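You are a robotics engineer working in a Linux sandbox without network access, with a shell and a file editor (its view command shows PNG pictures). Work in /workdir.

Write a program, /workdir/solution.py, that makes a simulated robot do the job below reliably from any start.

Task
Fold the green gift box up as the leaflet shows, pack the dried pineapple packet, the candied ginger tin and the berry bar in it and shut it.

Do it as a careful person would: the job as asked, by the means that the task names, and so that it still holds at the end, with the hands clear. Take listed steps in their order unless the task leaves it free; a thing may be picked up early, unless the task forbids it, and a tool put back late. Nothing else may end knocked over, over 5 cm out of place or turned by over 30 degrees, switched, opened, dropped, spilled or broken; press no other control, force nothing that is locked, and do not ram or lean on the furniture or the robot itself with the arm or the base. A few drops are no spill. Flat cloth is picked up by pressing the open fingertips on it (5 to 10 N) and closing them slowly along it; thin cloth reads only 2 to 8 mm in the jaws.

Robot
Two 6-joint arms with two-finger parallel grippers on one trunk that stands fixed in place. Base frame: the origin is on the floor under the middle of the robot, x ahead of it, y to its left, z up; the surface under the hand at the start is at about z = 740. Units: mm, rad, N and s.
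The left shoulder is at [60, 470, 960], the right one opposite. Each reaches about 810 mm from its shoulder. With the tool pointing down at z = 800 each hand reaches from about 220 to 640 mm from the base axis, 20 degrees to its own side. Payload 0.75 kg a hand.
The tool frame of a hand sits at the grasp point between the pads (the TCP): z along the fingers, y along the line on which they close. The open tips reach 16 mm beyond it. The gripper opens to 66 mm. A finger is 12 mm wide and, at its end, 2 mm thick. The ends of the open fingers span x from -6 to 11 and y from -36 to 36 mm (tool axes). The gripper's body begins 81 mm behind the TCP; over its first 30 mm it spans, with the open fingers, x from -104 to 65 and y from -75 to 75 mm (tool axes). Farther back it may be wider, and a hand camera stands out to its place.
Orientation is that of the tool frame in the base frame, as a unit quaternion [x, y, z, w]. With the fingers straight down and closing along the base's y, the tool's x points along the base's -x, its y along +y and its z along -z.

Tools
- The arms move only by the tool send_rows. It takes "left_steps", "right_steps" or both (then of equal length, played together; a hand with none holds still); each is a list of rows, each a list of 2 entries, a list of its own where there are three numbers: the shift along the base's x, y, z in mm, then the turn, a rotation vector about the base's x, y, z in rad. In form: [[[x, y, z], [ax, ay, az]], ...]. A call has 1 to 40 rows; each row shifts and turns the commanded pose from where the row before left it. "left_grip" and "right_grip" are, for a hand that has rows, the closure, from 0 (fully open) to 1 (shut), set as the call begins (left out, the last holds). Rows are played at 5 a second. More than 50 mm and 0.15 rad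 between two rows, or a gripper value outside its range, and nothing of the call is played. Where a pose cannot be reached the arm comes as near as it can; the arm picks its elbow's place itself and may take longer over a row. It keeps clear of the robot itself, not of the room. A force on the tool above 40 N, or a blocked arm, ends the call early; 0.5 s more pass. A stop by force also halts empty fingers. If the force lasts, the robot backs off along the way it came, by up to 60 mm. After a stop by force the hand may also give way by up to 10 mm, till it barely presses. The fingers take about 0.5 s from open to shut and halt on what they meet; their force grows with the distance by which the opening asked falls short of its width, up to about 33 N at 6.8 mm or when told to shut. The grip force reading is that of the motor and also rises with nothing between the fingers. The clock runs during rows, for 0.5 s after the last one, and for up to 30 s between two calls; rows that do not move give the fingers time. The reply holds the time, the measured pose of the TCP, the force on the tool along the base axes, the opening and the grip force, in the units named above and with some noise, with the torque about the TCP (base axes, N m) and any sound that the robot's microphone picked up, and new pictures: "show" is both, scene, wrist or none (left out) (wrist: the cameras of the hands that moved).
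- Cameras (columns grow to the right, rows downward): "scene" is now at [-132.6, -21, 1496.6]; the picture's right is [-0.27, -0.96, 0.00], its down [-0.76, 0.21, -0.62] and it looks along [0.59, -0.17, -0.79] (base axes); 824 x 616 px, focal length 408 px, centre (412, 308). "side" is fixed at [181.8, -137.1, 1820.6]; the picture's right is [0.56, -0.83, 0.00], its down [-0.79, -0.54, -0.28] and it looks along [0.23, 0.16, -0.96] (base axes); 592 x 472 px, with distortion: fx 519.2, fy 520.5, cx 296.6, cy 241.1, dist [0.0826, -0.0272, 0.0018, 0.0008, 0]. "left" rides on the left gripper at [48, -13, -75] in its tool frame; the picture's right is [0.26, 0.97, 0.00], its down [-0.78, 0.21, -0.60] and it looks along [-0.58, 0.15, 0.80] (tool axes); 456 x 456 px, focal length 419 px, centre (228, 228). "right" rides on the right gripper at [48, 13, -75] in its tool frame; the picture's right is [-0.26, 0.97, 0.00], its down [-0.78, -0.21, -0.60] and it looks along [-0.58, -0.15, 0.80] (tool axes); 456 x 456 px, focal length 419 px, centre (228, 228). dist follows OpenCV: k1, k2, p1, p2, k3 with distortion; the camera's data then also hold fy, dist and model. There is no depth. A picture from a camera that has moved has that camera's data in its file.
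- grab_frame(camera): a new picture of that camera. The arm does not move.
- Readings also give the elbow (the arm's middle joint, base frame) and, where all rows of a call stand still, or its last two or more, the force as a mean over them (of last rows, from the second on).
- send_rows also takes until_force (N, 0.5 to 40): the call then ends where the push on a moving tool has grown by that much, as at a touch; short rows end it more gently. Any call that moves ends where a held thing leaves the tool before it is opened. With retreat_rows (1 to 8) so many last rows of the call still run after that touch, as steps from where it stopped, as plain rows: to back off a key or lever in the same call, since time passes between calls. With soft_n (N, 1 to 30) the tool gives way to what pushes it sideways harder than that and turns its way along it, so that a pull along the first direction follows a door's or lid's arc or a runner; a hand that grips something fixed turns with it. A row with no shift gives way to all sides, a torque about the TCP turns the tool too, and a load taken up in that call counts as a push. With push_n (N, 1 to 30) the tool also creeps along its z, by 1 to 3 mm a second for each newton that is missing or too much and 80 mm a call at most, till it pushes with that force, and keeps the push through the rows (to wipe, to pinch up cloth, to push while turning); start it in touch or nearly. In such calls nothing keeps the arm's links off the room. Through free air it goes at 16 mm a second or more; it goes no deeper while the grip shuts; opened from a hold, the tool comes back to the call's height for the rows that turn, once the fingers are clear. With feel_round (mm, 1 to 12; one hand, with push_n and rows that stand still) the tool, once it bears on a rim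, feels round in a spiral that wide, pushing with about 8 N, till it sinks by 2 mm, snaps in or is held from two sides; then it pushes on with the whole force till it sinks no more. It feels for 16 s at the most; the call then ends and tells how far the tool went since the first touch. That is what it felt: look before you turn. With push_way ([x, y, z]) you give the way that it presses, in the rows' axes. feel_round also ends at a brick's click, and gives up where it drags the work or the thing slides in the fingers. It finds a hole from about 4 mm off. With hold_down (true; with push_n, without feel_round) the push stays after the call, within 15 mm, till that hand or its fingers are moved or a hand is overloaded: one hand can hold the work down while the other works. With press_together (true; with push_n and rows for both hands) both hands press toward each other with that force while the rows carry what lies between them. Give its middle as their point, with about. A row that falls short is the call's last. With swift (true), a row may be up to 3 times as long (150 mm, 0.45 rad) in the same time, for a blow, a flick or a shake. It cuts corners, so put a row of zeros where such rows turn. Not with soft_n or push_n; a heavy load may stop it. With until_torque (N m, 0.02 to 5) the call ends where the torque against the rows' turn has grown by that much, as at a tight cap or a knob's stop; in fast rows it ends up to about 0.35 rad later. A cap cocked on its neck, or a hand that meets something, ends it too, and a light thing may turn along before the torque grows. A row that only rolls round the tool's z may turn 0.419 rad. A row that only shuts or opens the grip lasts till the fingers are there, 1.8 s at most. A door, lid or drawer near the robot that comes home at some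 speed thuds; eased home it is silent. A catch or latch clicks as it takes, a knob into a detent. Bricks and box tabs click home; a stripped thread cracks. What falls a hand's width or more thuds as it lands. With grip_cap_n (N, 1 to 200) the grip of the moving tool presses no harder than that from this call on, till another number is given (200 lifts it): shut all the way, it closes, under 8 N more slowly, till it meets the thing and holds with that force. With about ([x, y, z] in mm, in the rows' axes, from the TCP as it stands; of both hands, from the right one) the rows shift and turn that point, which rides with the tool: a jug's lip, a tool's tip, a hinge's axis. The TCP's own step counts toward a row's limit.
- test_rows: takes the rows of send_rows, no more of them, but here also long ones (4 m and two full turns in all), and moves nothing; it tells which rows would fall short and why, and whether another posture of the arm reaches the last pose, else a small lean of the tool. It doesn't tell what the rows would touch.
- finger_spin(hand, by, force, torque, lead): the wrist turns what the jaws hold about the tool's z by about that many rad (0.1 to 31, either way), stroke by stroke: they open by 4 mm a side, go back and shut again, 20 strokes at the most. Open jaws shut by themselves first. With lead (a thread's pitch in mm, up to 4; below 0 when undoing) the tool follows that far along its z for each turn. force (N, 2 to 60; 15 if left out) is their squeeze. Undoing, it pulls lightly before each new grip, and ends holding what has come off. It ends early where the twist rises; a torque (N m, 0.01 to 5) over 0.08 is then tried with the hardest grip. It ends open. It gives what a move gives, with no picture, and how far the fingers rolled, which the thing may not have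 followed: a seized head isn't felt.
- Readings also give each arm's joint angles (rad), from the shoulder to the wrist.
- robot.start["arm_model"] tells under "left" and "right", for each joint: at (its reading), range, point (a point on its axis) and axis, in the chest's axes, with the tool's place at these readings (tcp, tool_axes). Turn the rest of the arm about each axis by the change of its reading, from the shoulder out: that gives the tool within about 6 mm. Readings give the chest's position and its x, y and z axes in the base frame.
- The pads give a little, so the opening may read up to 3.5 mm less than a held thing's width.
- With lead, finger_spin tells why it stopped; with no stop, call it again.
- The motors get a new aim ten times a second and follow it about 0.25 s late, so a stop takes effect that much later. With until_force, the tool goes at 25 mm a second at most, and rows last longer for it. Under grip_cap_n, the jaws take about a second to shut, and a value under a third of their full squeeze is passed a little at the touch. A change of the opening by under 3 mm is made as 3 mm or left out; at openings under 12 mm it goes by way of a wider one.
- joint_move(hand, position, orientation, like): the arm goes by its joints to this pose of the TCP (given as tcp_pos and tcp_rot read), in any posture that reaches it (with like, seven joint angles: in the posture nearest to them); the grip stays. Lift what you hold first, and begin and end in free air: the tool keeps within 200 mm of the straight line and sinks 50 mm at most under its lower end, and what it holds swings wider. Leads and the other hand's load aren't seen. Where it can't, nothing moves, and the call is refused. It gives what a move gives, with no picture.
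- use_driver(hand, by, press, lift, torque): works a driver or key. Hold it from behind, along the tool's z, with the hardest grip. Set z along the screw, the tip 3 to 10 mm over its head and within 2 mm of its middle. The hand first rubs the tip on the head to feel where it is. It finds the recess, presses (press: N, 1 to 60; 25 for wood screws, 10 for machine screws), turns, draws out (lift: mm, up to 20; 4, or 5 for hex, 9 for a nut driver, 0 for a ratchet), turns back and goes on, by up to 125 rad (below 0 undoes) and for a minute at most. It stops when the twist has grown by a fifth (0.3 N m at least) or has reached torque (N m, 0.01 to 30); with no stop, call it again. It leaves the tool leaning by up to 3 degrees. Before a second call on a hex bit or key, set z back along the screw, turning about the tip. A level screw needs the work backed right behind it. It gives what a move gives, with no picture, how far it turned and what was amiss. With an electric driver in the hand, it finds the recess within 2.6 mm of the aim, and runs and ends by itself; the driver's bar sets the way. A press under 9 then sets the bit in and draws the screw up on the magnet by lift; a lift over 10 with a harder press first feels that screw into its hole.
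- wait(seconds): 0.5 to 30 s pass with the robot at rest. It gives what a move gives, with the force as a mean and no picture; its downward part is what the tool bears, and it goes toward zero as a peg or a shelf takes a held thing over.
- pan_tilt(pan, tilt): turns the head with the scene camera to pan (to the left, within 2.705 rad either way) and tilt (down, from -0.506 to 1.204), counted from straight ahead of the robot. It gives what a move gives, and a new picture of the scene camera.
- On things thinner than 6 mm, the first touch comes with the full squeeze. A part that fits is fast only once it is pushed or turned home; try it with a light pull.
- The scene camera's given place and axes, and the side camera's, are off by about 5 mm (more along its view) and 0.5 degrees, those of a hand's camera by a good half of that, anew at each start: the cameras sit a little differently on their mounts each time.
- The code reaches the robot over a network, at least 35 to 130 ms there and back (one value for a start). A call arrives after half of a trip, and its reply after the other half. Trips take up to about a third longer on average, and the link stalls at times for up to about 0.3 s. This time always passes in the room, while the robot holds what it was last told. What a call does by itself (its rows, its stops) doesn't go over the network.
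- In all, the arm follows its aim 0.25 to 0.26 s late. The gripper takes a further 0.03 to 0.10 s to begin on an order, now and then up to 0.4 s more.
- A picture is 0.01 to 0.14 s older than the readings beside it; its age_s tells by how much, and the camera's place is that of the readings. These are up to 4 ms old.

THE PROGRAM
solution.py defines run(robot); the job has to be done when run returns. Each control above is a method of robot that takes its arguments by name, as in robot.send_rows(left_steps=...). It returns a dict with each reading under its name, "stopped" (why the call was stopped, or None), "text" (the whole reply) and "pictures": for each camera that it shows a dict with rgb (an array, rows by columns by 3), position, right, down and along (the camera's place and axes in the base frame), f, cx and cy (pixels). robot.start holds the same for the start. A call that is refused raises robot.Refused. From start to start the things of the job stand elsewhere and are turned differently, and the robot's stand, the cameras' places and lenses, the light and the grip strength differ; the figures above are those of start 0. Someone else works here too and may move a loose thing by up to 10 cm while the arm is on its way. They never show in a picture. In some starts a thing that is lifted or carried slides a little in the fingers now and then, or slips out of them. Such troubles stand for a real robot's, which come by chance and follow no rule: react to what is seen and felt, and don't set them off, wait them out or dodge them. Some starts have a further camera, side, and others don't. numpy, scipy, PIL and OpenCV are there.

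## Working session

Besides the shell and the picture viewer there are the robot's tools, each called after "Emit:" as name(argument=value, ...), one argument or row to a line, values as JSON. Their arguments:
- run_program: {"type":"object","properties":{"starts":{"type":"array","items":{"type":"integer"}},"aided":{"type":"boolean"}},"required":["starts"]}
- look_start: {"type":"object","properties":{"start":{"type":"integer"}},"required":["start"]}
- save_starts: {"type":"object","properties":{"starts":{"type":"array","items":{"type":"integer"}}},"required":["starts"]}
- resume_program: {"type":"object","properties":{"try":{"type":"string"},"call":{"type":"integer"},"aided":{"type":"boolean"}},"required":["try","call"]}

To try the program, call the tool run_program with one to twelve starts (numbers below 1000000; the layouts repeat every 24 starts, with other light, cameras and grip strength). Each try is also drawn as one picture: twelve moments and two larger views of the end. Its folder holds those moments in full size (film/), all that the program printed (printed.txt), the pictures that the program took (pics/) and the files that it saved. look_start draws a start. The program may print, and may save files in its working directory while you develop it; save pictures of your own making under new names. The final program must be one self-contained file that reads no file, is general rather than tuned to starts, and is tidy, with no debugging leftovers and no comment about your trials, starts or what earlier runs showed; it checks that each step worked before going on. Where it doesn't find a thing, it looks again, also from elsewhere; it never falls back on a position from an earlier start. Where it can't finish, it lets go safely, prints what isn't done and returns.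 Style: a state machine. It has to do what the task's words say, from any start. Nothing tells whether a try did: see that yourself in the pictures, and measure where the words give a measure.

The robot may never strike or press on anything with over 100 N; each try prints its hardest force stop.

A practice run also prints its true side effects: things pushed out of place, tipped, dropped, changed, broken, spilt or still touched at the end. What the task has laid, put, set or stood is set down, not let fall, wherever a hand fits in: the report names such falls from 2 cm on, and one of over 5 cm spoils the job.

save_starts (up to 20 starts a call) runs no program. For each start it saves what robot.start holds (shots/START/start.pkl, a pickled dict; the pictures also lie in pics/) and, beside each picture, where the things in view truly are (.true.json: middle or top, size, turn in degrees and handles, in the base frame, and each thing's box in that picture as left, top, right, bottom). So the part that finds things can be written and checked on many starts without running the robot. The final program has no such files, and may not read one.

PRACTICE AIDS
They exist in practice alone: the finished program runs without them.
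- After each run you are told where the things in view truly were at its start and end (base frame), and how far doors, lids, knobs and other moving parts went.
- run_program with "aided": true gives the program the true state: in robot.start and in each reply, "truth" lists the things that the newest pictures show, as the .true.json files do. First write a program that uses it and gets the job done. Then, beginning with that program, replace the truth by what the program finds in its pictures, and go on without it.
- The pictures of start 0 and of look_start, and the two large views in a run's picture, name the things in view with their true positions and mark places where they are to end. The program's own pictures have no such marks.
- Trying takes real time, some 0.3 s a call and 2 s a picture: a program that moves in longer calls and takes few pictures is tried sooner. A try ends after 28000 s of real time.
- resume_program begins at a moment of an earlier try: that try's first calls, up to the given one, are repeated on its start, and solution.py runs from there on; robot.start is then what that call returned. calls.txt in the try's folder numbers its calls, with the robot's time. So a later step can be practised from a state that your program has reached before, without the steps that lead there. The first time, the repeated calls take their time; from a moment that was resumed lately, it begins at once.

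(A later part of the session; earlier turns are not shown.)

```bash
cd /workdir; cat src/00_dev.py src/10_geom.py src/20_arm.py
```

```text
import pickle, sys, time, json
import numpy as np
np.set_printoptions(precision=2,suppress=True,linewidth=200)
_OUT=[None]
def trace(*a):
    if _OUT[0] is None: print(*a)
    else: print(*[round(float(x),2) if isinstance(x,(float,np.floating)) else x for x in a],file=_OUT[0],flush=True)
import collections
import itertools

import numpy as np
import cv2
from scipy.ndimage import map_coordinates
from scipy.optimize import least_squares
from scipy.spatial import ConvexHull, cKDTree
from scipy.spatial.distance import cdist
from scipy.spatial.transform import Rotation

DEG = np.pi / 180
TABLE = 740.0
HANDS = LEFT, RIGHT = "left", "right"
OTHER = {LEFT: RIGHT, RIGHT: LEFT}
SIGN = {LEFT: -1, RIGHT: 1}  # of the box's x on that side
UP = np.array([0.0, 0.0, 1.0])
ZERO = np.zeros(3)
DOWN = np.diag([-1.0, 1.0, -1.0])


class Failed(Exception):
    """A step of the job that cannot be completed."""


class Stopped(Failed):
    """A move that ended early."""


# ---------------------------------------------------------------- geometry

def vec(*values):
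    return np.array(values, float)


def unit(v):
    v = np.asarray(v, float)
    return v / np.linalg.norm(v)


def rot(v):
    return cv2.Rodrigues(np.asarray(v, float))[0]


def rotvec(R):
    return Rotation.from_matrix(R).as_rotvec()


def rx(a):
    c, s = np.cos(a), np.sin(a)
    return np.array([[1, 0, 0], [0, c, -s], [0, s, c]])


def ry(a):
    c, s = np.cos(a), np.sin(a)
    return np.array([[c, 0, s], [0, 1, 0], [-s, 0, c]])


def rz(a):
    c, s = np.cos(a), np.sin(a)
    return np.array([[c, -s, 0], [s, c, 0], [0, 0, 1]])


def wrap(a):
    return (a + np.pi) % (2 * np.pi) - np.pi


def tool_frame(along, closing):
    """Tool axes with the fingers along one direction and the jaws closing near another."""
    z = unit(along)
    y = unit(np.asarray(closing, float) - z * np.dot(closing, z))
    return np.column_stack([np.cross(y, z), y, z])


# ---------------------------------------------------------------- the arms

SHOULDER = {"left": vec(60, 470, 960), "right": vec(60, -470, 960)}
JOINT_LOW = vec(-3.05, -1.81, 0.035, -3.05, -1.83, -3.05)
JOINT_HIGH = vec(3.05, 1.221, 3.10, 3.05, 2.199, 3.05)
UPPER_ARM, FOREARM, HAND_LENGTH = vec(59.55, 0, 300), 300.0, 199.7
JOINT_STIFFNESS = vec(65, 300, 200, 17, 100, 10) * 1000  # N mm / rad
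TIP = vec(2.8, 0, 16.2)  # middle of the finger ends in the tool frame
OPEN = 66.0


def forward(hand, q, joints=False):
    """Nominal tool pose; with joints, also a point on each joint axis and the axes."""
    R0 = rz(q[0])
    R1 = R0 @ ry(q[1])
    R2 = R1 @ ry(q[2])
    R3 = R2 @ rz(q[3])
    R = R3 @ ry(q[4]) @ rz(q[5])
    shoulder = SHOULDER[hand]
    elbow = shoulder + R1 @ UPPER_ARM
    wrist = elbow + FOREARM * R2[:, 2]
    p = wrist + HAND_LENGTH * R[:, 2]
    if not joints:
        return p, R
    return (p, R, np.array([shoulder, shoulder, elbow, elbow, wrist, wrist]),
            np.array([[0, 0, 1], R0[:, 1], R0[:, 1], R2[:, 2], R3[:, 1], R[:, 2]]))


def inverse(hand, p, R):
    """Nominal joint angles with the elbow up, or None beyond the arm's reach."""
    w = p - HAND_LENGTH * R[:, 2] - SHOULDER[hand]
    upper, crank = np.linalg.norm(UPPER_ARM), np.arctan2(UPPER_ARM[0], UPPER_ARM[2])
    c = (w @ w - upper ** 2 - FOREARM ** 2) / (2 * upper * FOREARM)
    if abs(c) > 1:
        return None
    bend = np.arccos(c)
    q0 = np.arctan2(w[1], w[0])
    q1 = np.arctan2(np.hypot(w[0], w[1]), w[2]) - np.arctan2(FOREARM * np.sin(bend), upper + FOREARM * c) - crank
    M = (rz(q0) @ ry(q1 + bend + crank)).T @ R
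    return vec(q0, q1, bend + crank, np.arctan2(M[1, 2], M[0, 2]),
               np.arccos(np.clip(M[2, 2], -1, 1)), np.arctan2(M[2, 1], -M[2, 0]))


def jacobian(hand, q):
    p, _, points, axes = forward(hand, q, True)
    return np.cross(axes, p - points).T


def finger_corners(gap, side):
    """Corners of one wedge-shaped finger in the tool frame."""
    corners = [(x, y, 16.3) for x in (-2.2, 7.9) for y in (0.1, 1.75)]
    corners += [(x, y, -40) for x in (-20.7, 19.1) for y in (5.2, 26.8)]
    return (np.array(corners) + (0, gap / 2, 0)) * (1, side, 1)


def block_surface(low, high, step=10.0):
    """Points all over the faces of a block."""
    axes = [np.linspace(a, b, 2 + int((b - a) / step)) for a, b in zip(low, high)]
    grid = np.stack(np.meshgrid(*axes), -1).reshape(-1, 3)
    return grid[((grid == low) | (grid == high)).any(1)]


# The hand as blocks in the tool frame: rail, motor, long bracket, camera. A finger is a wedge.
HAND_BLOCKS = np.array([[(-35, -75, -111), (25, 75, -81)], [(-28, -32, -215), (28, 32, -111)],
                        [(-104, -23, -128), (-35, 23, -81)], [(25, -30, -111), (65, 30, -78)]], float)
HAND_SURFACE = np.vstack([block_surface(*block) for block in HAND_BLOCKS])
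FINGER_SURFACE = np.vstack([finger_corners(0, 1)[:4] * (1 - t) + finger_corners(0, 1)[4:] * t
                            for t in np.linspace(0, 1.7, 18)])
FINGER_FACES = np.unique(ConvexHull(FINGER_SURFACE).equations.round(3), axis=0)
FOREARM_RADIUS = 33.0


def at_tip(tip, R):
    """The tool pose that has the finger ends at this point."""
    return tip - R @ TIP, R


def tip_drop(R, gap):
    """How far the lowest corner of the fingers lies under the middle of their ends."""
    corners = np.vstack([finger_corners(gap, side)[:4] for side in (1, -1)]) - TIP
    return -(corners @ R[2]).min()


def picture_pose(picture):
    axes = np.column_stack([picture["right"], picture["down"], picture["along"]])
    return np.array(picture["position"], float), Rotation.from_matrix(axes).as_matrix()


class Arm:
    """One arm: its calibration, its latest reading and the slack of its joints."""

    # joint zeros (rad), base shift (mm), base tilt (rad), camera shift (mm), camera turn (rad)
    ERROR_SIZE = np.r_[vec(2, 1, 1, 4, 1.5, 2) * DEG, 9, 9, 1.5, 0.4 * DEG, 0.4 * DEG, 3, 3, 3, [0.8 * DEG] * 3]

    def __init__(self, name, start):
        self.name = name
        self.side = 1 if name == "left" else -1
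        self.error = np.zeros(17)
        self.read(start)
        p, R = forward(name, self.q)
        c, C = picture_pose(start["pictures"][name])
        self.camera_at, self.camera_axes = R.T @ (c - p), R.T @ C
        self.command = self.q.copy()   # joint angles of the commanded pose
        self.goal = self.q.copy()      # where that command is meant to bring the joints
        self.load = np.zeros(3)        # the force with which the fingertips are meant to push there
        self.strained = self.q.copy()  # the goal plus the give of the joints under that force
        self.way = np.ones(6)          # the way each joint last turned
        self.trim = np.zeros(6)
        self.carried = None            # points on what the jaws hold, in the tool frame

    def read(self, reply):
        p = np.array(reply[self.name + "_tcp_pos"], float)
        q = inverse(self.name, p, Rotation.from_quat(reply[self.name + "_tcp_rot"]).as_matrix())
        if q is None:
            flip = np.where([1, 0, 0, 1, 0, 1], -self.side, 1)
            q = np.array(reply[self.name + "_joint angles"])[[0, 1, 3, 4, 5, 6]] * flip
        self.q = q
        self.gap = reply[self.name + "_finger_gap"]
        self.force = np.array(reply[self.name + "_ft_force"], float)

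    def pose(self, q=None, error=None):
        """True pose of the tool at the given joint readings."""
        e = self.error if error is None else error
        p, R = forward(self.name, (self.q if q is None else q) + e[:6])
        tilt = rot((e[9], e[10], 0))
        return SHOULDER[self.name] + tilt @ (p - SHOULDER[self.name]) + e[6:9], tilt @ R

    def tip(self, q=None):
        p, R = self.pose(q)
        return p + R @ TIP

    def camera_in_tool(self, error=None):
        e = self.error if error is None else error
        return self.camera_at + e[11:14], self.camera_axes @ rot(e[14:17])

    def camera(self, picture, error=None):
        """True pose of the hand camera when it took the picture."""
        c, C = picture_pose(picture)
        R = C @ self.camera_axes.T
        q = inverse(self.name, c - R @ self.camera_at, R)
        p, R = self.pose(q, error)
        at, axes = self.camera_in_tool(error)
        return p + R @ at, R @ axes

    def solve(self, p, R, margin=0.045):
        """Joint readings at which the tool truly has this pose, or None."""
        e = self.error
        tilt = rot((e[9], e[10], 0))
        q = inverse(self.name, SHOULDER[self.name] + tilt.T @ (p - e[6:9] - SHOULDER[self.name]), tilt.T @ R)
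        if q is None:
            return None
        q = q - e[:6]
        upper = JOINT_HIGH - margin * vec(1, 0.2, 1, 1, 1, 1)
        if np.any(q < JOINT_LOW + margin) or np.any(q > upper) or q[2] < 0.5 or q[4] < 0.2:
            return None
        return q

    def forearm(self, q):
        _, _, points, _ = forward(self.name, q, True)
        return points[2] + self.error[6:9], points[4] + self.error[6:9]

    def surface(self, q=None, gap=None):
        """Points on the hand and forearm at q, or else at the goal."""
        q = self.goal if q is None else q
        p, R = self.pose(q)
        finger = FINGER_SURFACE + (0, (self.gap if gap is None else gap) / 2, 0)
        elbow, wrist = self.forearm(q)
        across = tool_frame(wrist - elbow, (0.1, 0.1, 1))
        ring = FOREARM_RADIUS * np.array([across @ rz(a)[:, 0] for a in np.arange(12) * np.pi / 6])
        return np.vstack([np.vstack([HAND_SURFACE, finger, finger * (1, -1, 1)]) @ R.T + p]
                         + [elbow + (wrist - elbow) * t + ring for t in np.linspace(0, 1.1, 18)])

    def clearance(self, q, gap, points):
        """How far the hand with the forearm, and how far the fingers, stay from the points; exact up to 60 mm."""
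        p, R = self.pose(q)
        local = (points - p) @ R
        local = np.vstack([local[(abs(local - (-20, 0, -100)) < (145, 135, 175)).all(1)], (0, 0, 77)])
        body = np.maximum(np.maximum(HAND_BLOCKS[:, None, 0] - local, local - HAND_BLOCKS[:, None, 1]), 0)
        elbow, wrist = self.forearm(q)
        high = np.vstack([points[points[:, 2] > min(elbow[2], wrist[2]) - FOREARM_RADIUS - 60], (0, 0, 0)])
        along = np.clip((high - elbow) @ (wrist - elbow) / FOREARM ** 2, 0, 1)
        forearm = np.linalg.norm(high - elbow - np.outer(along, wrist - elbow), axis=1).min() - FOREARM_RADIUS
        local[:, 1] = abs(local[:, 1]) - gap / 2
        return (min(np.sqrt((body ** 2).sum(2).min()), forearm),
                (local @ FINGER_FACES[:, :3].T + FINGER_FACES[:, 3]).max(1).min())

    def headroom(self, q):
        """How far the hand's body stays from the table and from the robot's own platform."""
        p, R = self.pose(q)
        body = HAND_SURFACE @ R.T + p
        nominal = np.vstack([body, p + R @ TIP]) - self.error[6:9]
        beside = np.maximum(nominal[:, 0] - 165, nominal[:, 2] - 842) - 22 * np.r_[HAND_SURFACE[:, 0] < -60, 0]
        return min(body[:, 2].min() - TABLE, beside.min())

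    def pushing(self, q, force):
        """Joint goal with which the fingertips, held at q, push with this force."""
        _, R, points, axes = forward(self.name, q, True)
        return q + np.cross(axes, points[4] + R @ (TIP + (0, 0, HAND_LENGTH)) - points) @ force / JOINT_STIFFNESS

    def slack(self, q):
        """Middle and half width of the band of commands that leave the joints at q."""
        _, R, points, axes = forward(self.name, q, True)
        masses = ((0.8, 0.3 * points[1] + 0.7 * points[2]), (0.73, 0.4 * points[2] + 0.6 * points[4]),
                  (0.77, points[4] + 108 * R[:, 2] - 17 * R[:, 0]))
        shoulder, elbow = (abs(sum(m * np.cross(at - points[j], (0, 0, -0.00981)) @ axes[j]
                                   for m, at in masses[j - 1:])) for j in (1, 2))
        return (vec(0, -0.145 * shoulder, -0.14 * elbow, 0, 0, 0) * DEG,
                vec(0.08, 0.103 * shoulder, 0.11 * elbow, 0.14, 0.16, 0.12) * DEG)

    def aim(self, q, load=(0, 0, 0)):
        """The command that takes the joints from the last goal on to q, pushing with the load."""
        self.load = np.array(load, float)
        strained = self.pushing(q, self.load)
        moving = abs(strained - self.strained) > 0.02 * DEG
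        self.way = np.where(moving, np.sign(strained - self.strained), self.way)
        self.goal, self.strained = q, np.where(moving, strained, self.strained)
        middle, half = self.slack(q)
        return strained + middle + self.trim + self.way * half

    def forget(self):
        """After a stop the command is the measured pose, as near as the last reading tells it."""
        self.command, self.goal, self.strained = self.q.copy(), self.q.copy(), self.q.copy()
        self.load = np.zeros(3)


class Mover:
    """Moves both arms along true poses and keeps their readings."""

    def __init__(self, robot):
        self.robot = robot
        self.arms = {name: Arm(name, robot.start) for name in HANDS}
        self.reply = robot.start
        self.clicks = 0

    def note(self, reply):
        self.reply = reply
        self.clicks += "click" in reply["text"]
        for arm in self.arms.values():
            arm.read(reply)
        return reply

    def synchronise(self, name):
        """Give the arm an absolute command that keeps it where it is, so that rows start from a known one."""
        arm = self.arms[name]
        arm.forget()
        command = arm.aim(arm.q.copy())
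        p, R = forward(name, command)
        try:
            self.note(self.robot.joint_move(hand=name, position=p.tolist(),
                                            orientation=Rotation.from_matrix(R).as_quat().tolist()))
            arm.command = command
        except self.robot.Refused:
            pass

    def line(self, name, poses, step=25.0, turn=0.1):
        """Joint goals along straight lines through the poses."""
        arm = self.arms[name]
        p0, R0 = arm.pose(arm.goal)
        goals = []
        for p, R in poses:
            w = rotvec(R @ R0.T)
            n = int(np.ceil(max(np.linalg.norm(p - p0) / step, np.linalg.norm(w) / turn, 1e-6)))
            goals += [arm.solve(p0 + (p - p0) * t, rot(w * t) @ R0) for t in np.arange(1, n + 1) / n]
            p0, R0 = p, R
        if any(q is None for q in goals) or abs(np.diff([arm.goal] + goals, axis=0)).max() > 1:
            raise Failed(f"the {name} arm cannot follow a way to {np.round(poses[-1][0])}")
        return goals

    def play(self, goals, gaps=None, rest=1, loads=None, **options):
        """Run lists of joint goals, one per hand, side by side; loads lists the push at each goal."""
        count = max(len(g) for g in goals.values())
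        commands = {}
        for name, own in goals.items():
            arm = self.arms[name]
            pushes = (loads or {}).get(name, [arm.load] * len(own))
            commands[name] = [arm.command] + [arm.aim(q, push) for q, push in zip(own, pushes)]
            commands[name] += [commands[name][-1]] * (count - len(own))
        self.send(commands, gaps, rest, **options)

    def send(self, commands, gaps=None, rest=1, pace=48.0, **options):
        """Turn lists of joint commands into rows no longer than pace, and send them."""
        rows = {name: [] for name in commands}
        poses = {name: [forward(name, q) for q in own] for name, own in commands.items()}
        for k in range(1, len(next(iter(poses.values())))):
            moves = {name: (own[k][0] - own[k - 1][0], rotvec(own[k][1] @ own[k - 1][1].T))
                     for name, own in poses.items()}
            n = 1 + int(max(max(np.linalg.norm(d) / pace, np.linalg.norm(w) / 0.145) for d, w in moves.values()))
            for name, (d, w) in moves.items():
                rows[name] += [[(d / n).tolist(), (w / n).tolist()]] * n
        for name in rows:
            rows[name] += [[[0, 0, 0], [0, 0, 0]]] * rest
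            self.arms[name].command = commands[name][-1]
        for first in range(0, len(next(iter(rows.values()))), 40):
            call = {name + "_steps": own[first:first + 40] for name, own in rows.items()}
            for name, gap in (gaps or {}).items():
                call[name + "_grip"] = float(np.clip(1 - gap / OPEN, 0, 1))
            reply = self.note(self.robot.send_rows(**call, **options))
            if reply["stopped"] or "out of reach" in reply["text"]:
                for name in rows:
                    self.synchronise(name)
                raise Stopped(f"a move fell short: {reply['stopped'] or 'out of reach'}")

    def go(self, name, *poses, gap=None, step=25.0, turn=0.1, **options):
        self.play({name: self.line(name, poses, step, turn)}, None if gap is None else {name: gap}, **options)

    def grip(self, name, gap, rest=4, **options):
        self.send({name: [self.arms[name].command]}, {name: gap}, rest, **options)

    def settle(self, name, tolerance=0.7, tries=5):
        """In free air, trim the command until the fingertips truly are at the goal."""
        arm = self.arms[name]
        for _ in range(tries):
            if np.linalg.norm(arm.tip() - arm.tip(arm.goal)) < tolerance:
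                break
            miss = arm.goal - arm.q
            miss[abs(miss) * np.maximum(np.linalg.norm(jacobian(name, arm.q), axis=0), 60) < 0.25] = 0
            way = np.where(miss == 0, arm.way, np.sign(miss))
            arm.trim += miss * np.where(way == arm.way, 1, 0.5)
            arm.way = way
            self.send({name: [arm.command, arm.aim(arm.goal)]})
```

```bash
cd /workdir; cat src/30_flat.py src/32_things.py
```

```text
# ---------------------------------------------------------------- the flat blank

CARD = 1.5
# Right half of the blank's outline. Box frame: origin under the middle of the floor, y toward the lid.
HALF_OUTLINE = np.array([
    (0, -90.2), (3.9, -91.1), (5.9, -92), (9.3, -95.4), (11.2, -101), (83.5, -101), (84.8, -99.5), (105.4, -98),
    (130.3, -83.6), (130.2, -57.4), (125.1, -52), (135.4, -51.9), (136.7, -48.9), (189, -45.8), (189, 45.8),
    (136.7, 48.9), (135.4, 51.9), (125.1, 52), (130.2, 57.4), (130.2, 83.5), (105.4, 97.9), (84.8, 99.5),
    (77.1, 101.8), (90.6, 107.1), (100.6, 115.8), (111.2, 130.4), (119.2, 145.2), (119.2, 181.2), (78.5, 195.5),
    (77.1, 199.9), (73.4, 201.1), (73.2, 224.3), (71.4, 231.8), (66.9, 238.4), (60.6, 242.9), (52.9, 245), (0, 245)])
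OUTLINE = np.vstack([HALF_OUTLINE, (HALF_OUTLINE * (-1, 1))[-2:0:-1]])


def along_polygon(corners, step):
    """Evenly spread points on a counter-clockwise polygon, and the outward normals there."""
    points, normals = [], []
    for a, b in zip(corners, np.roll(corners, -1, axis=0)):
        n = max(1, int(np.linalg.norm(b - a) / step))
        points.append(a + np.outer((np.arange(n) + 0.5) / n, b - a))
        normals.append(np.tile(unit((b[1] - a[1], a[0] - b[0])), (n, 1)))
    return np.vstack(points), np.vstack(normals)


RIM, RIM_NORMALS = along_polygon(OUTLINE, 0.5)
RIM_TREE = cKDTree(RIM)


class View:
    """A picture with the pose of the camera that took it."""

    def __init__(self, picture, pose=None):
        self.picture = picture
        self.at, self.axes = pose or picture_pose(picture)
        self.f, self.centre = picture["f"], vec(picture["cx"], picture["cy"]) - 0.5
        self.image = cv2.GaussianBlur(picture["rgb"].astype(np.float32), (0, 0), 0.8)
        red, green = self.image[..., 0], self.image[..., 1]
        self.greenness = (green - red) / (green + red + 20)

    def project(self, points):
        local = (np.asarray(points, float) - self.at) @ self.axes
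        return local[..., :2] / np.maximum(local[..., 2:], 1) * self.f + self.centre

    def rays(self, pixels):
        return np.column_stack([(pixels - self.centre) / self.f, np.ones(len(pixels))])

    def on_level(self, pixels, z, pose=None):
        """Where the pixels' rays meet the level z, and their depths there."""
        at, axes = pose or (self.at, self.axes)
        rays = self.rays(pixels) @ axes.T
        depth = (z - at[2]) / np.minimum(rays[:, 2], -1e-3)
        return at[:2] + rays[:, :2] * depth[:, None], depth

    def from_above(self, image, corner, size, scale, z):
        """The image on the level z, as a map whose rows run along y and whose columns run along x."""
        x, y = np.meshgrid(corner[0] + scale * np.arange(size[0]), corner[1] + scale * np.arange(size[1]))
        pixels = self.project(np.dstack([x, y, np.full(x.shape, z)])).astype(np.float32)
        return cv2.remap(image, pixels[..., 0], pixels[..., 1], cv2.INTER_LINEAR)

    def card_mask(self):
        mask = (self.greenness > 0.08) & (self.image[..., 1] > 1.12 * self.image[..., 2])
        return cv2.morphologyEx(mask.astype(np.uint8), cv2.MORPH_OPEN, np.ones((3, 3)))

    def wood_mask(self):
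        mask = (self.greenness < -0.04) & (self.image[..., 0] > 1.3 * self.image[..., 2]) & (self.image[..., 0] > 55)
        return cv2.morphologyEx(mask.astype(np.uint8), cv2.MORPH_OPEN, np.ones((3, 3)))

    def bare_mask(self, blank):
        """Pixels that show the bare table or the flat blank on it."""
        warmth, wood = np.log((self.image[..., 0] + 20) / (self.image[..., 2] + 20)), self.wood_mask() > 0
        bare = np.zeros(wood.shape, np.uint8)
        if wood.mean() > 0.1:
            bare = wood & (abs(warmth - np.percentile(warmth[wood], 75)) < 0.25)
            bare &= abs(self.greenness - np.percentile(self.greenness[wood], 35)) < 0.09
            bare = cv2.erode(np.uint8(bare) * 255, np.ones((3, 3)))
        rim = np.column_stack([to_table((RIM + 10 * RIM_NORMALS)[::8], blank), np.full(len(RIM[::8]), TABLE)])
        return cv2.fillConvexPoly(bare, cv2.convexHull(np.int32(self.project(rim))), 255)

    def card_border(self):
        """Sub-pixel points where green card meets the wooden table."""
        contours = [c[:, 0] for c in cv2.findContours(self.card_mask(), cv2.RETR_EXTERNAL, cv2.CHAIN_APPROX_NONE)[0]
                    if len(c) > 60]
        if not contours:
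            return np.zeros((0, 2))
        u, v = np.vstack(contours).T
        height, width = self.greenness.shape
        keep = cv2.dilate(self.wood_mask(), np.ones((9, 9)))[v, u] > 0
        keep &= (u > 3) & (v > 3) & (u < width - 4) & (v < height - 4)
        u, v = u[keep], v[keep]
        normals = -np.column_stack([cv2.Sobel(self.greenness, -1, 1, 0, ksize=5)[v, u],
                                    cv2.Sobel(self.greenness, -1, 0, 1, ksize=5)[v, u]])
        normals /= np.linalg.norm(normals, axis=1, keepdims=True) + 1e-9
        pixels, shifts = np.column_stack([u, v]), np.arange(-4, 4.01, 0.25)
        profile = sample(self.image[..., 1] - self.image[..., 0], pixels[:, None] + normals[:, None] * shifts[:, None])
        profile, good = profile - (profile[:, :1] + profile[:, -1:]) / 2, (profile[:, 0] > 5) & (profile[:, -1] < -5)
        k, i = np.argmax(profile < 0, axis=1).clip(1), np.arange(len(pixels))
        shift = shifts[k - 1] + 0.25 * profile[i, k - 1] / (profile[i, k - 1] - profile[i, k] + 1e-9)
        return (pixels + normals * shift.clip(-4, 4)[:, None])[good]


def sample(image, pixels):
    return map_coordinates(image, [pixels[..., 1], pixels[..., 0]], order=1, mode="nearest")


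def to_local(points, place):
    """Table points in the frame that a place (x, y, yaw) sets."""
    return (points - place[:2]) @ rz(place[2])[:2, :2]


def to_table(points, place):
    return np.asarray(points) @ rz(place[2])[:2, :2].T + place[:2]


def outside(outline, points):
    """How far points lie outside a convex counter-clockwise outline, by its nearest side; negative inside."""
    sides = np.roll(outline, -1, axis=0) - outline
    normals = sides[:, ::-1] * (1, -1) / np.linalg.norm(sides, axis=1, keepdims=True)
    return (points @ normals.T - (outline * normals).sum(1)).max(-1)


def fit_outline(seen, start, prior, scales):
    """Match border points to the blank's outline. seen(x) gives them in the box frame, with their pixel weights."""
    x = np.array(start, float)
    for scale in scales:
        near = RIM_TREE.query(seen(x)[0])[1]

        def misses(y):
            points, weight = seen(y)
            return np.r_[((points - RIM[near]) * RIM_NORMALS[near]).sum(1) * weight, prior(y) * min(scale, 1)]

        x = least_squares(misses, x, loss="cauchy", f_scale=scale, max_nfev=6, x_scale="jac").x
    points, weight = seen(x)
    return x, RIM_TREE.query(points)[0] * weight


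def find_blank(view):
    """Place (x, y, yaw) of the flat blank in a scene picture, or None."""
    corner, size, scale = vec(0, -750), (200, 310), 4.0
    card, wood = (view.from_above(mask.astype(np.float32), corner, size, scale, TABLE)
                  for mask in (view.card_mask(), view.wood_mask()))
    evidence, best = cv2.copyMakeBorder(card - wood, 70, 70, 70, 70, cv2.BORDER_CONSTANT), (0, None)
    for yaw in np.arange(0, 360, 3) * DEG:
        shape = np.zeros((141, 141), np.float32)
        cv2.fillPoly(shape, [np.int32(np.round(to_table(OUTLINE, vec(0, 0, yaw)) / scale + 70))], 1)
        _, score, _, where = cv2.minMaxLoc(cv2.matchTemplate(evidence, shape / shape.sum(), cv2.TM_CCORR))
        if score > best[0]:
            best = score, np.r_[corner + scale * np.array(where), yaw]
    if best[0] < 0.55:
        return None
    points, depth = view.on_level(view.card_border(), TABLE + CARD)
    near = RIM_TREE.query(to_local(points, best[1]))[0] < 20
    if near.sum() < 150:
        return None
    place, misses = fit_outline(lambda x: (to_local(points[near], x), view.f / depth[near]), best[1],
                                lambda x: x[:0], (4, 3, 2, 1, 1))
    return np.r_[place[:2], wrap(place[2])] if np.mean(misses < 2.5) > 0.7 else None


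def shifted(pose, x):
    """A camera pose moved by x[:3] and turned by x[3:]."""
    return pose[0] + x[:3], rot(x[3:]) @ pose[1]


def locate_camera(view, border, place, size):
    """True camera pose from the blank's border, and the border points that agree with it."""
    def seen(x):
        points, depth = view.on_level(border, TABLE + CARD, shifted((view.at, view.axes), x))
        return to_local(points, place), view.f / depth.clip(100)

    x, misses = fit_outline(seen, np.zeros(6), lambda x: x / size, (50, 30, 20, 15, 10, 7, 5, 3, 2, 1, 1))
    return shifted((view.at, view.axes), x), misses < 1.5


def finger_edges(arm, image, gap):
    """Points on the fingers' silhouettes in a brightness image: for each, its finger, its edge and its pixel."""
    f, centre = image["f"], vec(image["cx"], image["cy"]) - 0.5
    at, axes = arm.camera_in_tool()
    found = []
    for side in (-1, 1):
        local = (finger_corners(gap, side) - at) @ axes
        pixels = local[:, :2] / local[:, 2:] * f + centre
        hull = ConvexHull(pixels).vertices
        for a, b in zip(hull, np.roll(hull, -1)):
            length = np.linalg.norm(pixels[b] - pixels[a])
            if min(a, b) > 3 or length < 20:
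                continue
            way = (pixels[b] - pixels[a]) / length
            normal = vec(way[1], -way[0])
            along = np.arange(7, length - 7, 2.0) if max(a, b) < 4 else np.arange(12, 130, 4.0)
            line = pixels[a] + np.outer(along, way) if a < 4 else pixels[b] - np.outer(along, way)
            line = line[(line.min(1) > 12) & (line.max(1) < 2 * centre[0] - 12)]
            found.append((side, a, b, line, normal))
    return found


def finger_points(arm, views, gap):
    """Silhouette points of the open fingers, from pictures with changing backgrounds."""
    brightness = np.mean([view.image[..., 1] for view in views], axis=0)
    change = cv2.GaussianBlur(np.log(brightness + 10), (0, 0), 0.5)
    found = []
    edges = finger_edges(arm, views[0].picture, gap)
    for side in (-1, 1):
        own = [edge for edge in edges if edge[0] == side]
        line = np.vstack([edge[3] for edge in own])
        normal = np.vstack([np.tile(edge[4], (len(edge[3]), 1)) for edge in own])
        grid = np.mgrid[-30:31, -30:31].reshape(2, -1).T[:, None]
        step = sample(change, line + 3 * normal + grid) - sample(change, line - 3 * normal + grid)
        offset = grid[np.argmax(np.minimum(step, 0.5).mean(1))]
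        shifts = np.arange(-6, 6.01, 0.25)
        for _, a, b, line, normal in own:
            slope = np.gradient(sample(brightness, (line + offset)[:, None] + np.outer(shifts, normal)), axis=1)
            weight = np.maximum(slope - 0.5 * slope.max(1, keepdims=True), 0) + 1e-9
            found.append((side, a, b, line + offset + np.outer(weight @ shifts / weight.sum(1), normal)))
    return found


def finger_misses(arm, error, points, view, gap):
    at, axes = arm.camera_in_tool(error)
    misses = []
    for side, a, b, pixels in points:
        local = (finger_corners(gap, side)[[a, b]] - at) @ axes
        ends = local[:, :2] / local[:, 2:] * view.f + view.centre
        way = unit(ends[1] - ends[0])
        misses.append((pixels - ends[0]) @ vec(way[1], -way[0]))
    return np.concatenate(misses)


def information(arm, q, target):
    """How much a picture of the card round the target, taken at q, tells about the arm's errors."""
    corners = target + 70 * np.array([(1, 1, 0), (-1, 1, 0), (1, -1, 0), (-1, -1, 0)])

    def seen(error):
        (p, R), (at, axes) = arm.pose(q, error), arm.camera_in_tool(error)
        local = (corners - p - R @ at) @ R @ axes
        return 400 * (local[:, :2] / local[:, 2:]).ravel()

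    slopes = np.array([seen(arm.error + 0.01 * step) for step in np.diag(arm.ERROR_SIZE)]) - seen(arm.error)
    return slopes @ slopes.T / 0.01 ** 2


def calibrate(arm, pictures, place):
    """Fit an arm's errors to pictures of the flat blank and of its own fingers. Tells whether they agree."""
    views = [View(picture, arm.camera(picture)) for picture in pictures]
    fingers = finger_points(arm, views, arm.gap)
    shots = []
    for view in views:
        border = view.card_border()
        border = border[::max(1, len(border) // 250)]
        if len(border) < 80:
            continue
        pose, good = locate_camera(view, border, place, np.r_[[12] * 3, [4 * DEG] * 3])
        if good.mean() > 0.7:
            border = border[good][::2]
            near = RIM_TREE.query(to_local(view.on_level(border, TABLE + CARD, pose)[0], place))[1]
            shots.append((view, border, near))
    if len(shots) < 5:
        return False

    def misses(x):
        error, out = x * arm.ERROR_SIZE, []
        for view, border, near in shots:
            points, depth = view.on_level(border, TABLE + CARD, arm.camera(view.picture, error))
            out.append(((to_local(points, place) - RIM[near]) * RIM_NORMALS[near]).sum(1) * view.f / depth)
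        return np.r_[np.concatenate(out), finger_misses(arm, error, fingers, views[0], arm.gap), x]

    x = least_squares(misses, arm.error / arm.ERROR_SIZE, loss="soft_l1", f_scale=3, max_nfev=12).x
    fit = least_squares(misses, x, loss="cauchy", max_nfev=12)
    arm.error = fit.x * arm.ERROR_SIZE
    trace("calib", arm.name, len(shots), np.median(abs(fit.fun)), np.mean(abs(fit.fun) < 1.5), np.median(abs(finger_misses(arm, arm.error, fingers, views[0], arm.gap))), fit.x)
    return np.mean(abs(fit.fun) < 1.5) > 0.85



# ---------------------------------------------------------------- the goods and the bench

def rectangle(width, low, high):
    return np.array([(width / 2, low), (width / 2, high), (-width / 2, high), (-width / 2, low)])


def circle(diameter):
    return diameter / 2 * np.array([rz(a)[:2, 0] for a in np.arange(24) * np.pi / 12])


PACKET, TIN, BAR = "pineapple packet", "ginger tin", "berry bar"
SIZE = {PACKET: vec(36, 74, 26), TIN: vec(44, 44, 26), BAR: vec(30, 76, 20)}
SHAPE = {PACKET: rectangle(36, -37, 37), TIN: circle(44), BAR: rectangle(30, -38, 38)}
SIDE_COLOUR = {PACKET: (130, 100, 15), TIN: (110, 78, 48), BAR: (120, 28, 28)}
TOP_PATCHES = {
    PACKET: [(SHAPE[PACKET], (205, 170, 35)), (rectangle(36, 17, 37), (60, 130, 70))],
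    TIN: [(SHAPE[TIN], (200, 190, 180)), (circle(38), (200, 70, 35)), (circle(22), (205, 110, 75))],
    BAR: [(SHAPE[BAR], (215, 200, 170)), (rectangle(28, -30, 30), (175, 40, 50)), (rectangle(8, -26, 26), (195, 115, 110))]}


def hues(rgb):
    """Colour features that light of another strength or cast only shifts."""
    level = np.log(np.float32(rgb) + 20)
    return np.stack([level[..., 0] - level[..., 1], level[..., 1] - level[..., 2], 0.7 * level[..., 1]], -1)


def draw_good(name, yaw, foot, ground, glare, scale, half):
    """One of the goods as a map of its top's level shows it; foot is where its bottom then seems to be."""
    drawing = np.full((4 * half + 2, 4 * half + 2, 3), ground, np.uint8)
    layers = [(SHAPE[name], vec(*SIDE_COLOUR[name]), foot * depth) for depth in (1, 0.66, 0.33)]
    layers += [(shape, colour + glare * (235 - vec(*colour)), (0, 0)) for shape, colour in TOP_PATCHES[name]]
    for shape, colour, shift in layers:
        corners = to_table(shape, np.r_[shift, yaw]) * 2 / scale + 2 * half + 0.5
        cv2.fillPoly(drawing, [np.int32(np.round(corners * 16))],
                     (colour * (ground.max() / 160) ** 0.7).tolist(), cv2.LINE_AA, 4)
    return cv2.GaussianBlur(cv2.resize(drawing, (2 * half + 1,) * 2, interpolation=cv2.INTER_AREA), (0, 0), 0.8)


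def match_good(view, name, middle, radius, scale, yaws, base):
    """Best score and place (x, y, yaw) of one of the goods, lying flat within the radius of the middle."""
    height = SIZE[name][2]
    half, reach = int((SIZE[name][1] / 2 + 10) / scale), int((radius + SIZE[name][1] / 2 + 10) / scale)
    top = view.from_above(view.image, middle - reach * scale, (2 * reach + 1,) * 2, scale, base + height)
    seen = (top.max(2) > 60) | (np.ptp(top, axis=2) > 20)
    best = 0.0, np.r_[middle, 0]
    if seen.mean() < 0.05:
        return best
    ground = np.median(top[seen], axis=0)
    top[~seen] = ground
    noise = np.random.default_rng(0).normal(0, 0.04, top.shape).astype(np.float32)
    features, foot = hues(top) + noise, (view.at[:2] - middle) * height / (view.at[2] - base)
    for yaw in [0.0] if name == TIN else yaws:
        for glare in (0, 0.35):
            drawing = hues(draw_good(name, yaw, foot, ground, glare, scale, half))
            _, score, _, where = cv2.minMaxLoc(cv2.matchTemplate(features, drawing, cv2.TM_CCOEFF_NORMED))
            if score > best[0]:
                best = score, np.r_[middle + (np.array(where) + half - reach) * scale, yaw]
    return best


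def find_good(view, name, middle, radius, base=TABLE):
    """Search for one of the goods, first coarsely, then finely. Gives the score and the place."""
    _, place = match_good(view, name, np.array(middle[:2], float), radius, 2.5, np.arange(0, 360, 15) * DEG, base)
    _, place = match_good(view, name, place[:2], 20, 2.0, np.arange(0, 360, 10) * DEG, base)
    return match_good(view, name, place[:2], 5, 0.8, place[2] + np.arange(-9, 10, 1.5) * DEG, base)


def good_surface(name, place, base=TABLE):
    outline = to_table(along_polygon(SHAPE[name], 5)[0], place)
    rings = [(outline, z) for z in np.linspace(0, SIZE[name][2], 4)] + [((outline + place[:2]) / 2, SIZE[name][2])]
    return np.vstack([np.column_stack([ring, np.full(len(ring), base + z)]) for ring, z in rings])


# The wooden parts holder with its steel posts, which mirror the table: blocks counted from its purple marker.
HOLDER_BLOCKS = np.array([[(-115, -50, 0), (85, 50, 24)], [(45, -50, 0), (85, 50, 36)], [(-102, -12, 0), (2, 12, 58)],
                          [(59, -34, 0), (73, -20, 180)], [(59, 20, 0), (73, 34, 180)]], float)


class Bench:
    """The heights of what stands on the table, carved out of views of the bare wood; the scene view comes first."""

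    CELL, CORNER, CELLS = 6.0, vec(170, -660), (100, 205)
    LEVELS = np.arange(4, 90, 8.0)

    def __init__(self, views, blank, goods):
        x, y = np.meshgrid(*(self.CORNER[k] + self.CELL * np.arange(self.CELLS[k]) for k in (0, 1)))
        self.cells = np.dstack([x, y])
        solid = np.ones((len(self.LEVELS),) + x.shape, bool)
        for view in views:
            bare = view.bare_mask(blank)
            for level, z in zip(solid, self.LEVELS):
                level &= self.mapped(view, bare, z) < 128
        profile = np.log(np.median(self.mapped(views[0], views[0].image[..., 0], 0)[40:180], axis=0) + 10)
        self.near_edge = x[0, 1 + np.argmax(profile[2:40] - profile[:38])]
        solid &= x > self.near_edge + 2 * self.CELL
        for name, place in goods.items():
            solid &= outside(SHAPE[name], to_local(self.cells, place)) > 14
        solid[3:] &= np.cumprod(solid[3:], axis=0) > 0
        self.height = (solid * (self.LEVELS[:, None, None] + 6)).max(0)
        self.height = cv2.morphologyEx(self.height, cv2.MORPH_OPEN, np.ones((3, 3)))
        self.holder = self.find_holder(views)
        for low, high in HOLDER_BLOCKS if self.holder is not None else []:
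            local = to_local(self.cells, self.holder)
            inside = ((local > low[:2] - 3) & (local < high[:2] + 3)).all(2)
            self.height[inside] = np.maximum(self.height[inside], high[2])
        taken = np.uint8(self.height == 0)
        self.free = self.CELL * (cv2.distanceTransform(taken, cv2.DIST_L2, 5) - 0.5)
        lowest = cv2.erode(self.height, np.ones((3, 3)))
        sparse = np.indices(x.shape).sum(0) % 2 == 0
        self.points = np.vstack([
            np.column_stack([x[shown], y[shown], TABLE + np.minimum(z, self.height[shown])])
            for z in np.arange(10, 210, 12) for shown in [(self.height > z - 12) & (self.height > 0) & (lowest <= z) & sparse]])

    def mapped(self, view, image, z):
        return view.from_above(image, self.CORNER, self.CELLS, self.CELL, TABLE + z)

    def find_holder(self, views):
        """Place of the holder's purple marker, with x pointing away from its green and yellow ones; or None."""
        votes = 0
        for view in views:
            red, green, blue = np.moveaxis(view.image / (view.image.sum(2, keepdims=True) + 30), 2, 0)
            shades = np.dstack([np.minimum(red, blue) - green, green - red, np.minimum(green - 2.2 * blue, green - 0.7 * red)])
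            votes += view.from_above(shades.clip(0, 0.06), self.CORNER, 3 * np.array(self.CELLS), 2, TABLE + 46)
        votes = cv2.GaussianBlur(votes, (0, 0), 3)
        _, purple, _, where = cv2.minMaxLoc(votes[..., 0])
        yaws = np.arange(0, 360) * DEG
        back = -np.column_stack([np.cos(yaws), np.sin(yaws)])
        row = np.sqrt(sample(votes[..., 1], where + 25 * back) * sample(votes[..., 2], where + 50 * back))
        if min(purple, row.max()) < 0.002:
            return None
        return np.r_[self.CORNER + 2 * np.array(where), yaws[np.argmax(row)]]

    def room(self, points):
        """How far points of the table's top lie from the nearest thing on it."""
        return sample(self.free, (np.asarray(points)[..., :2] - self.CORNER) / self.CELL)
```

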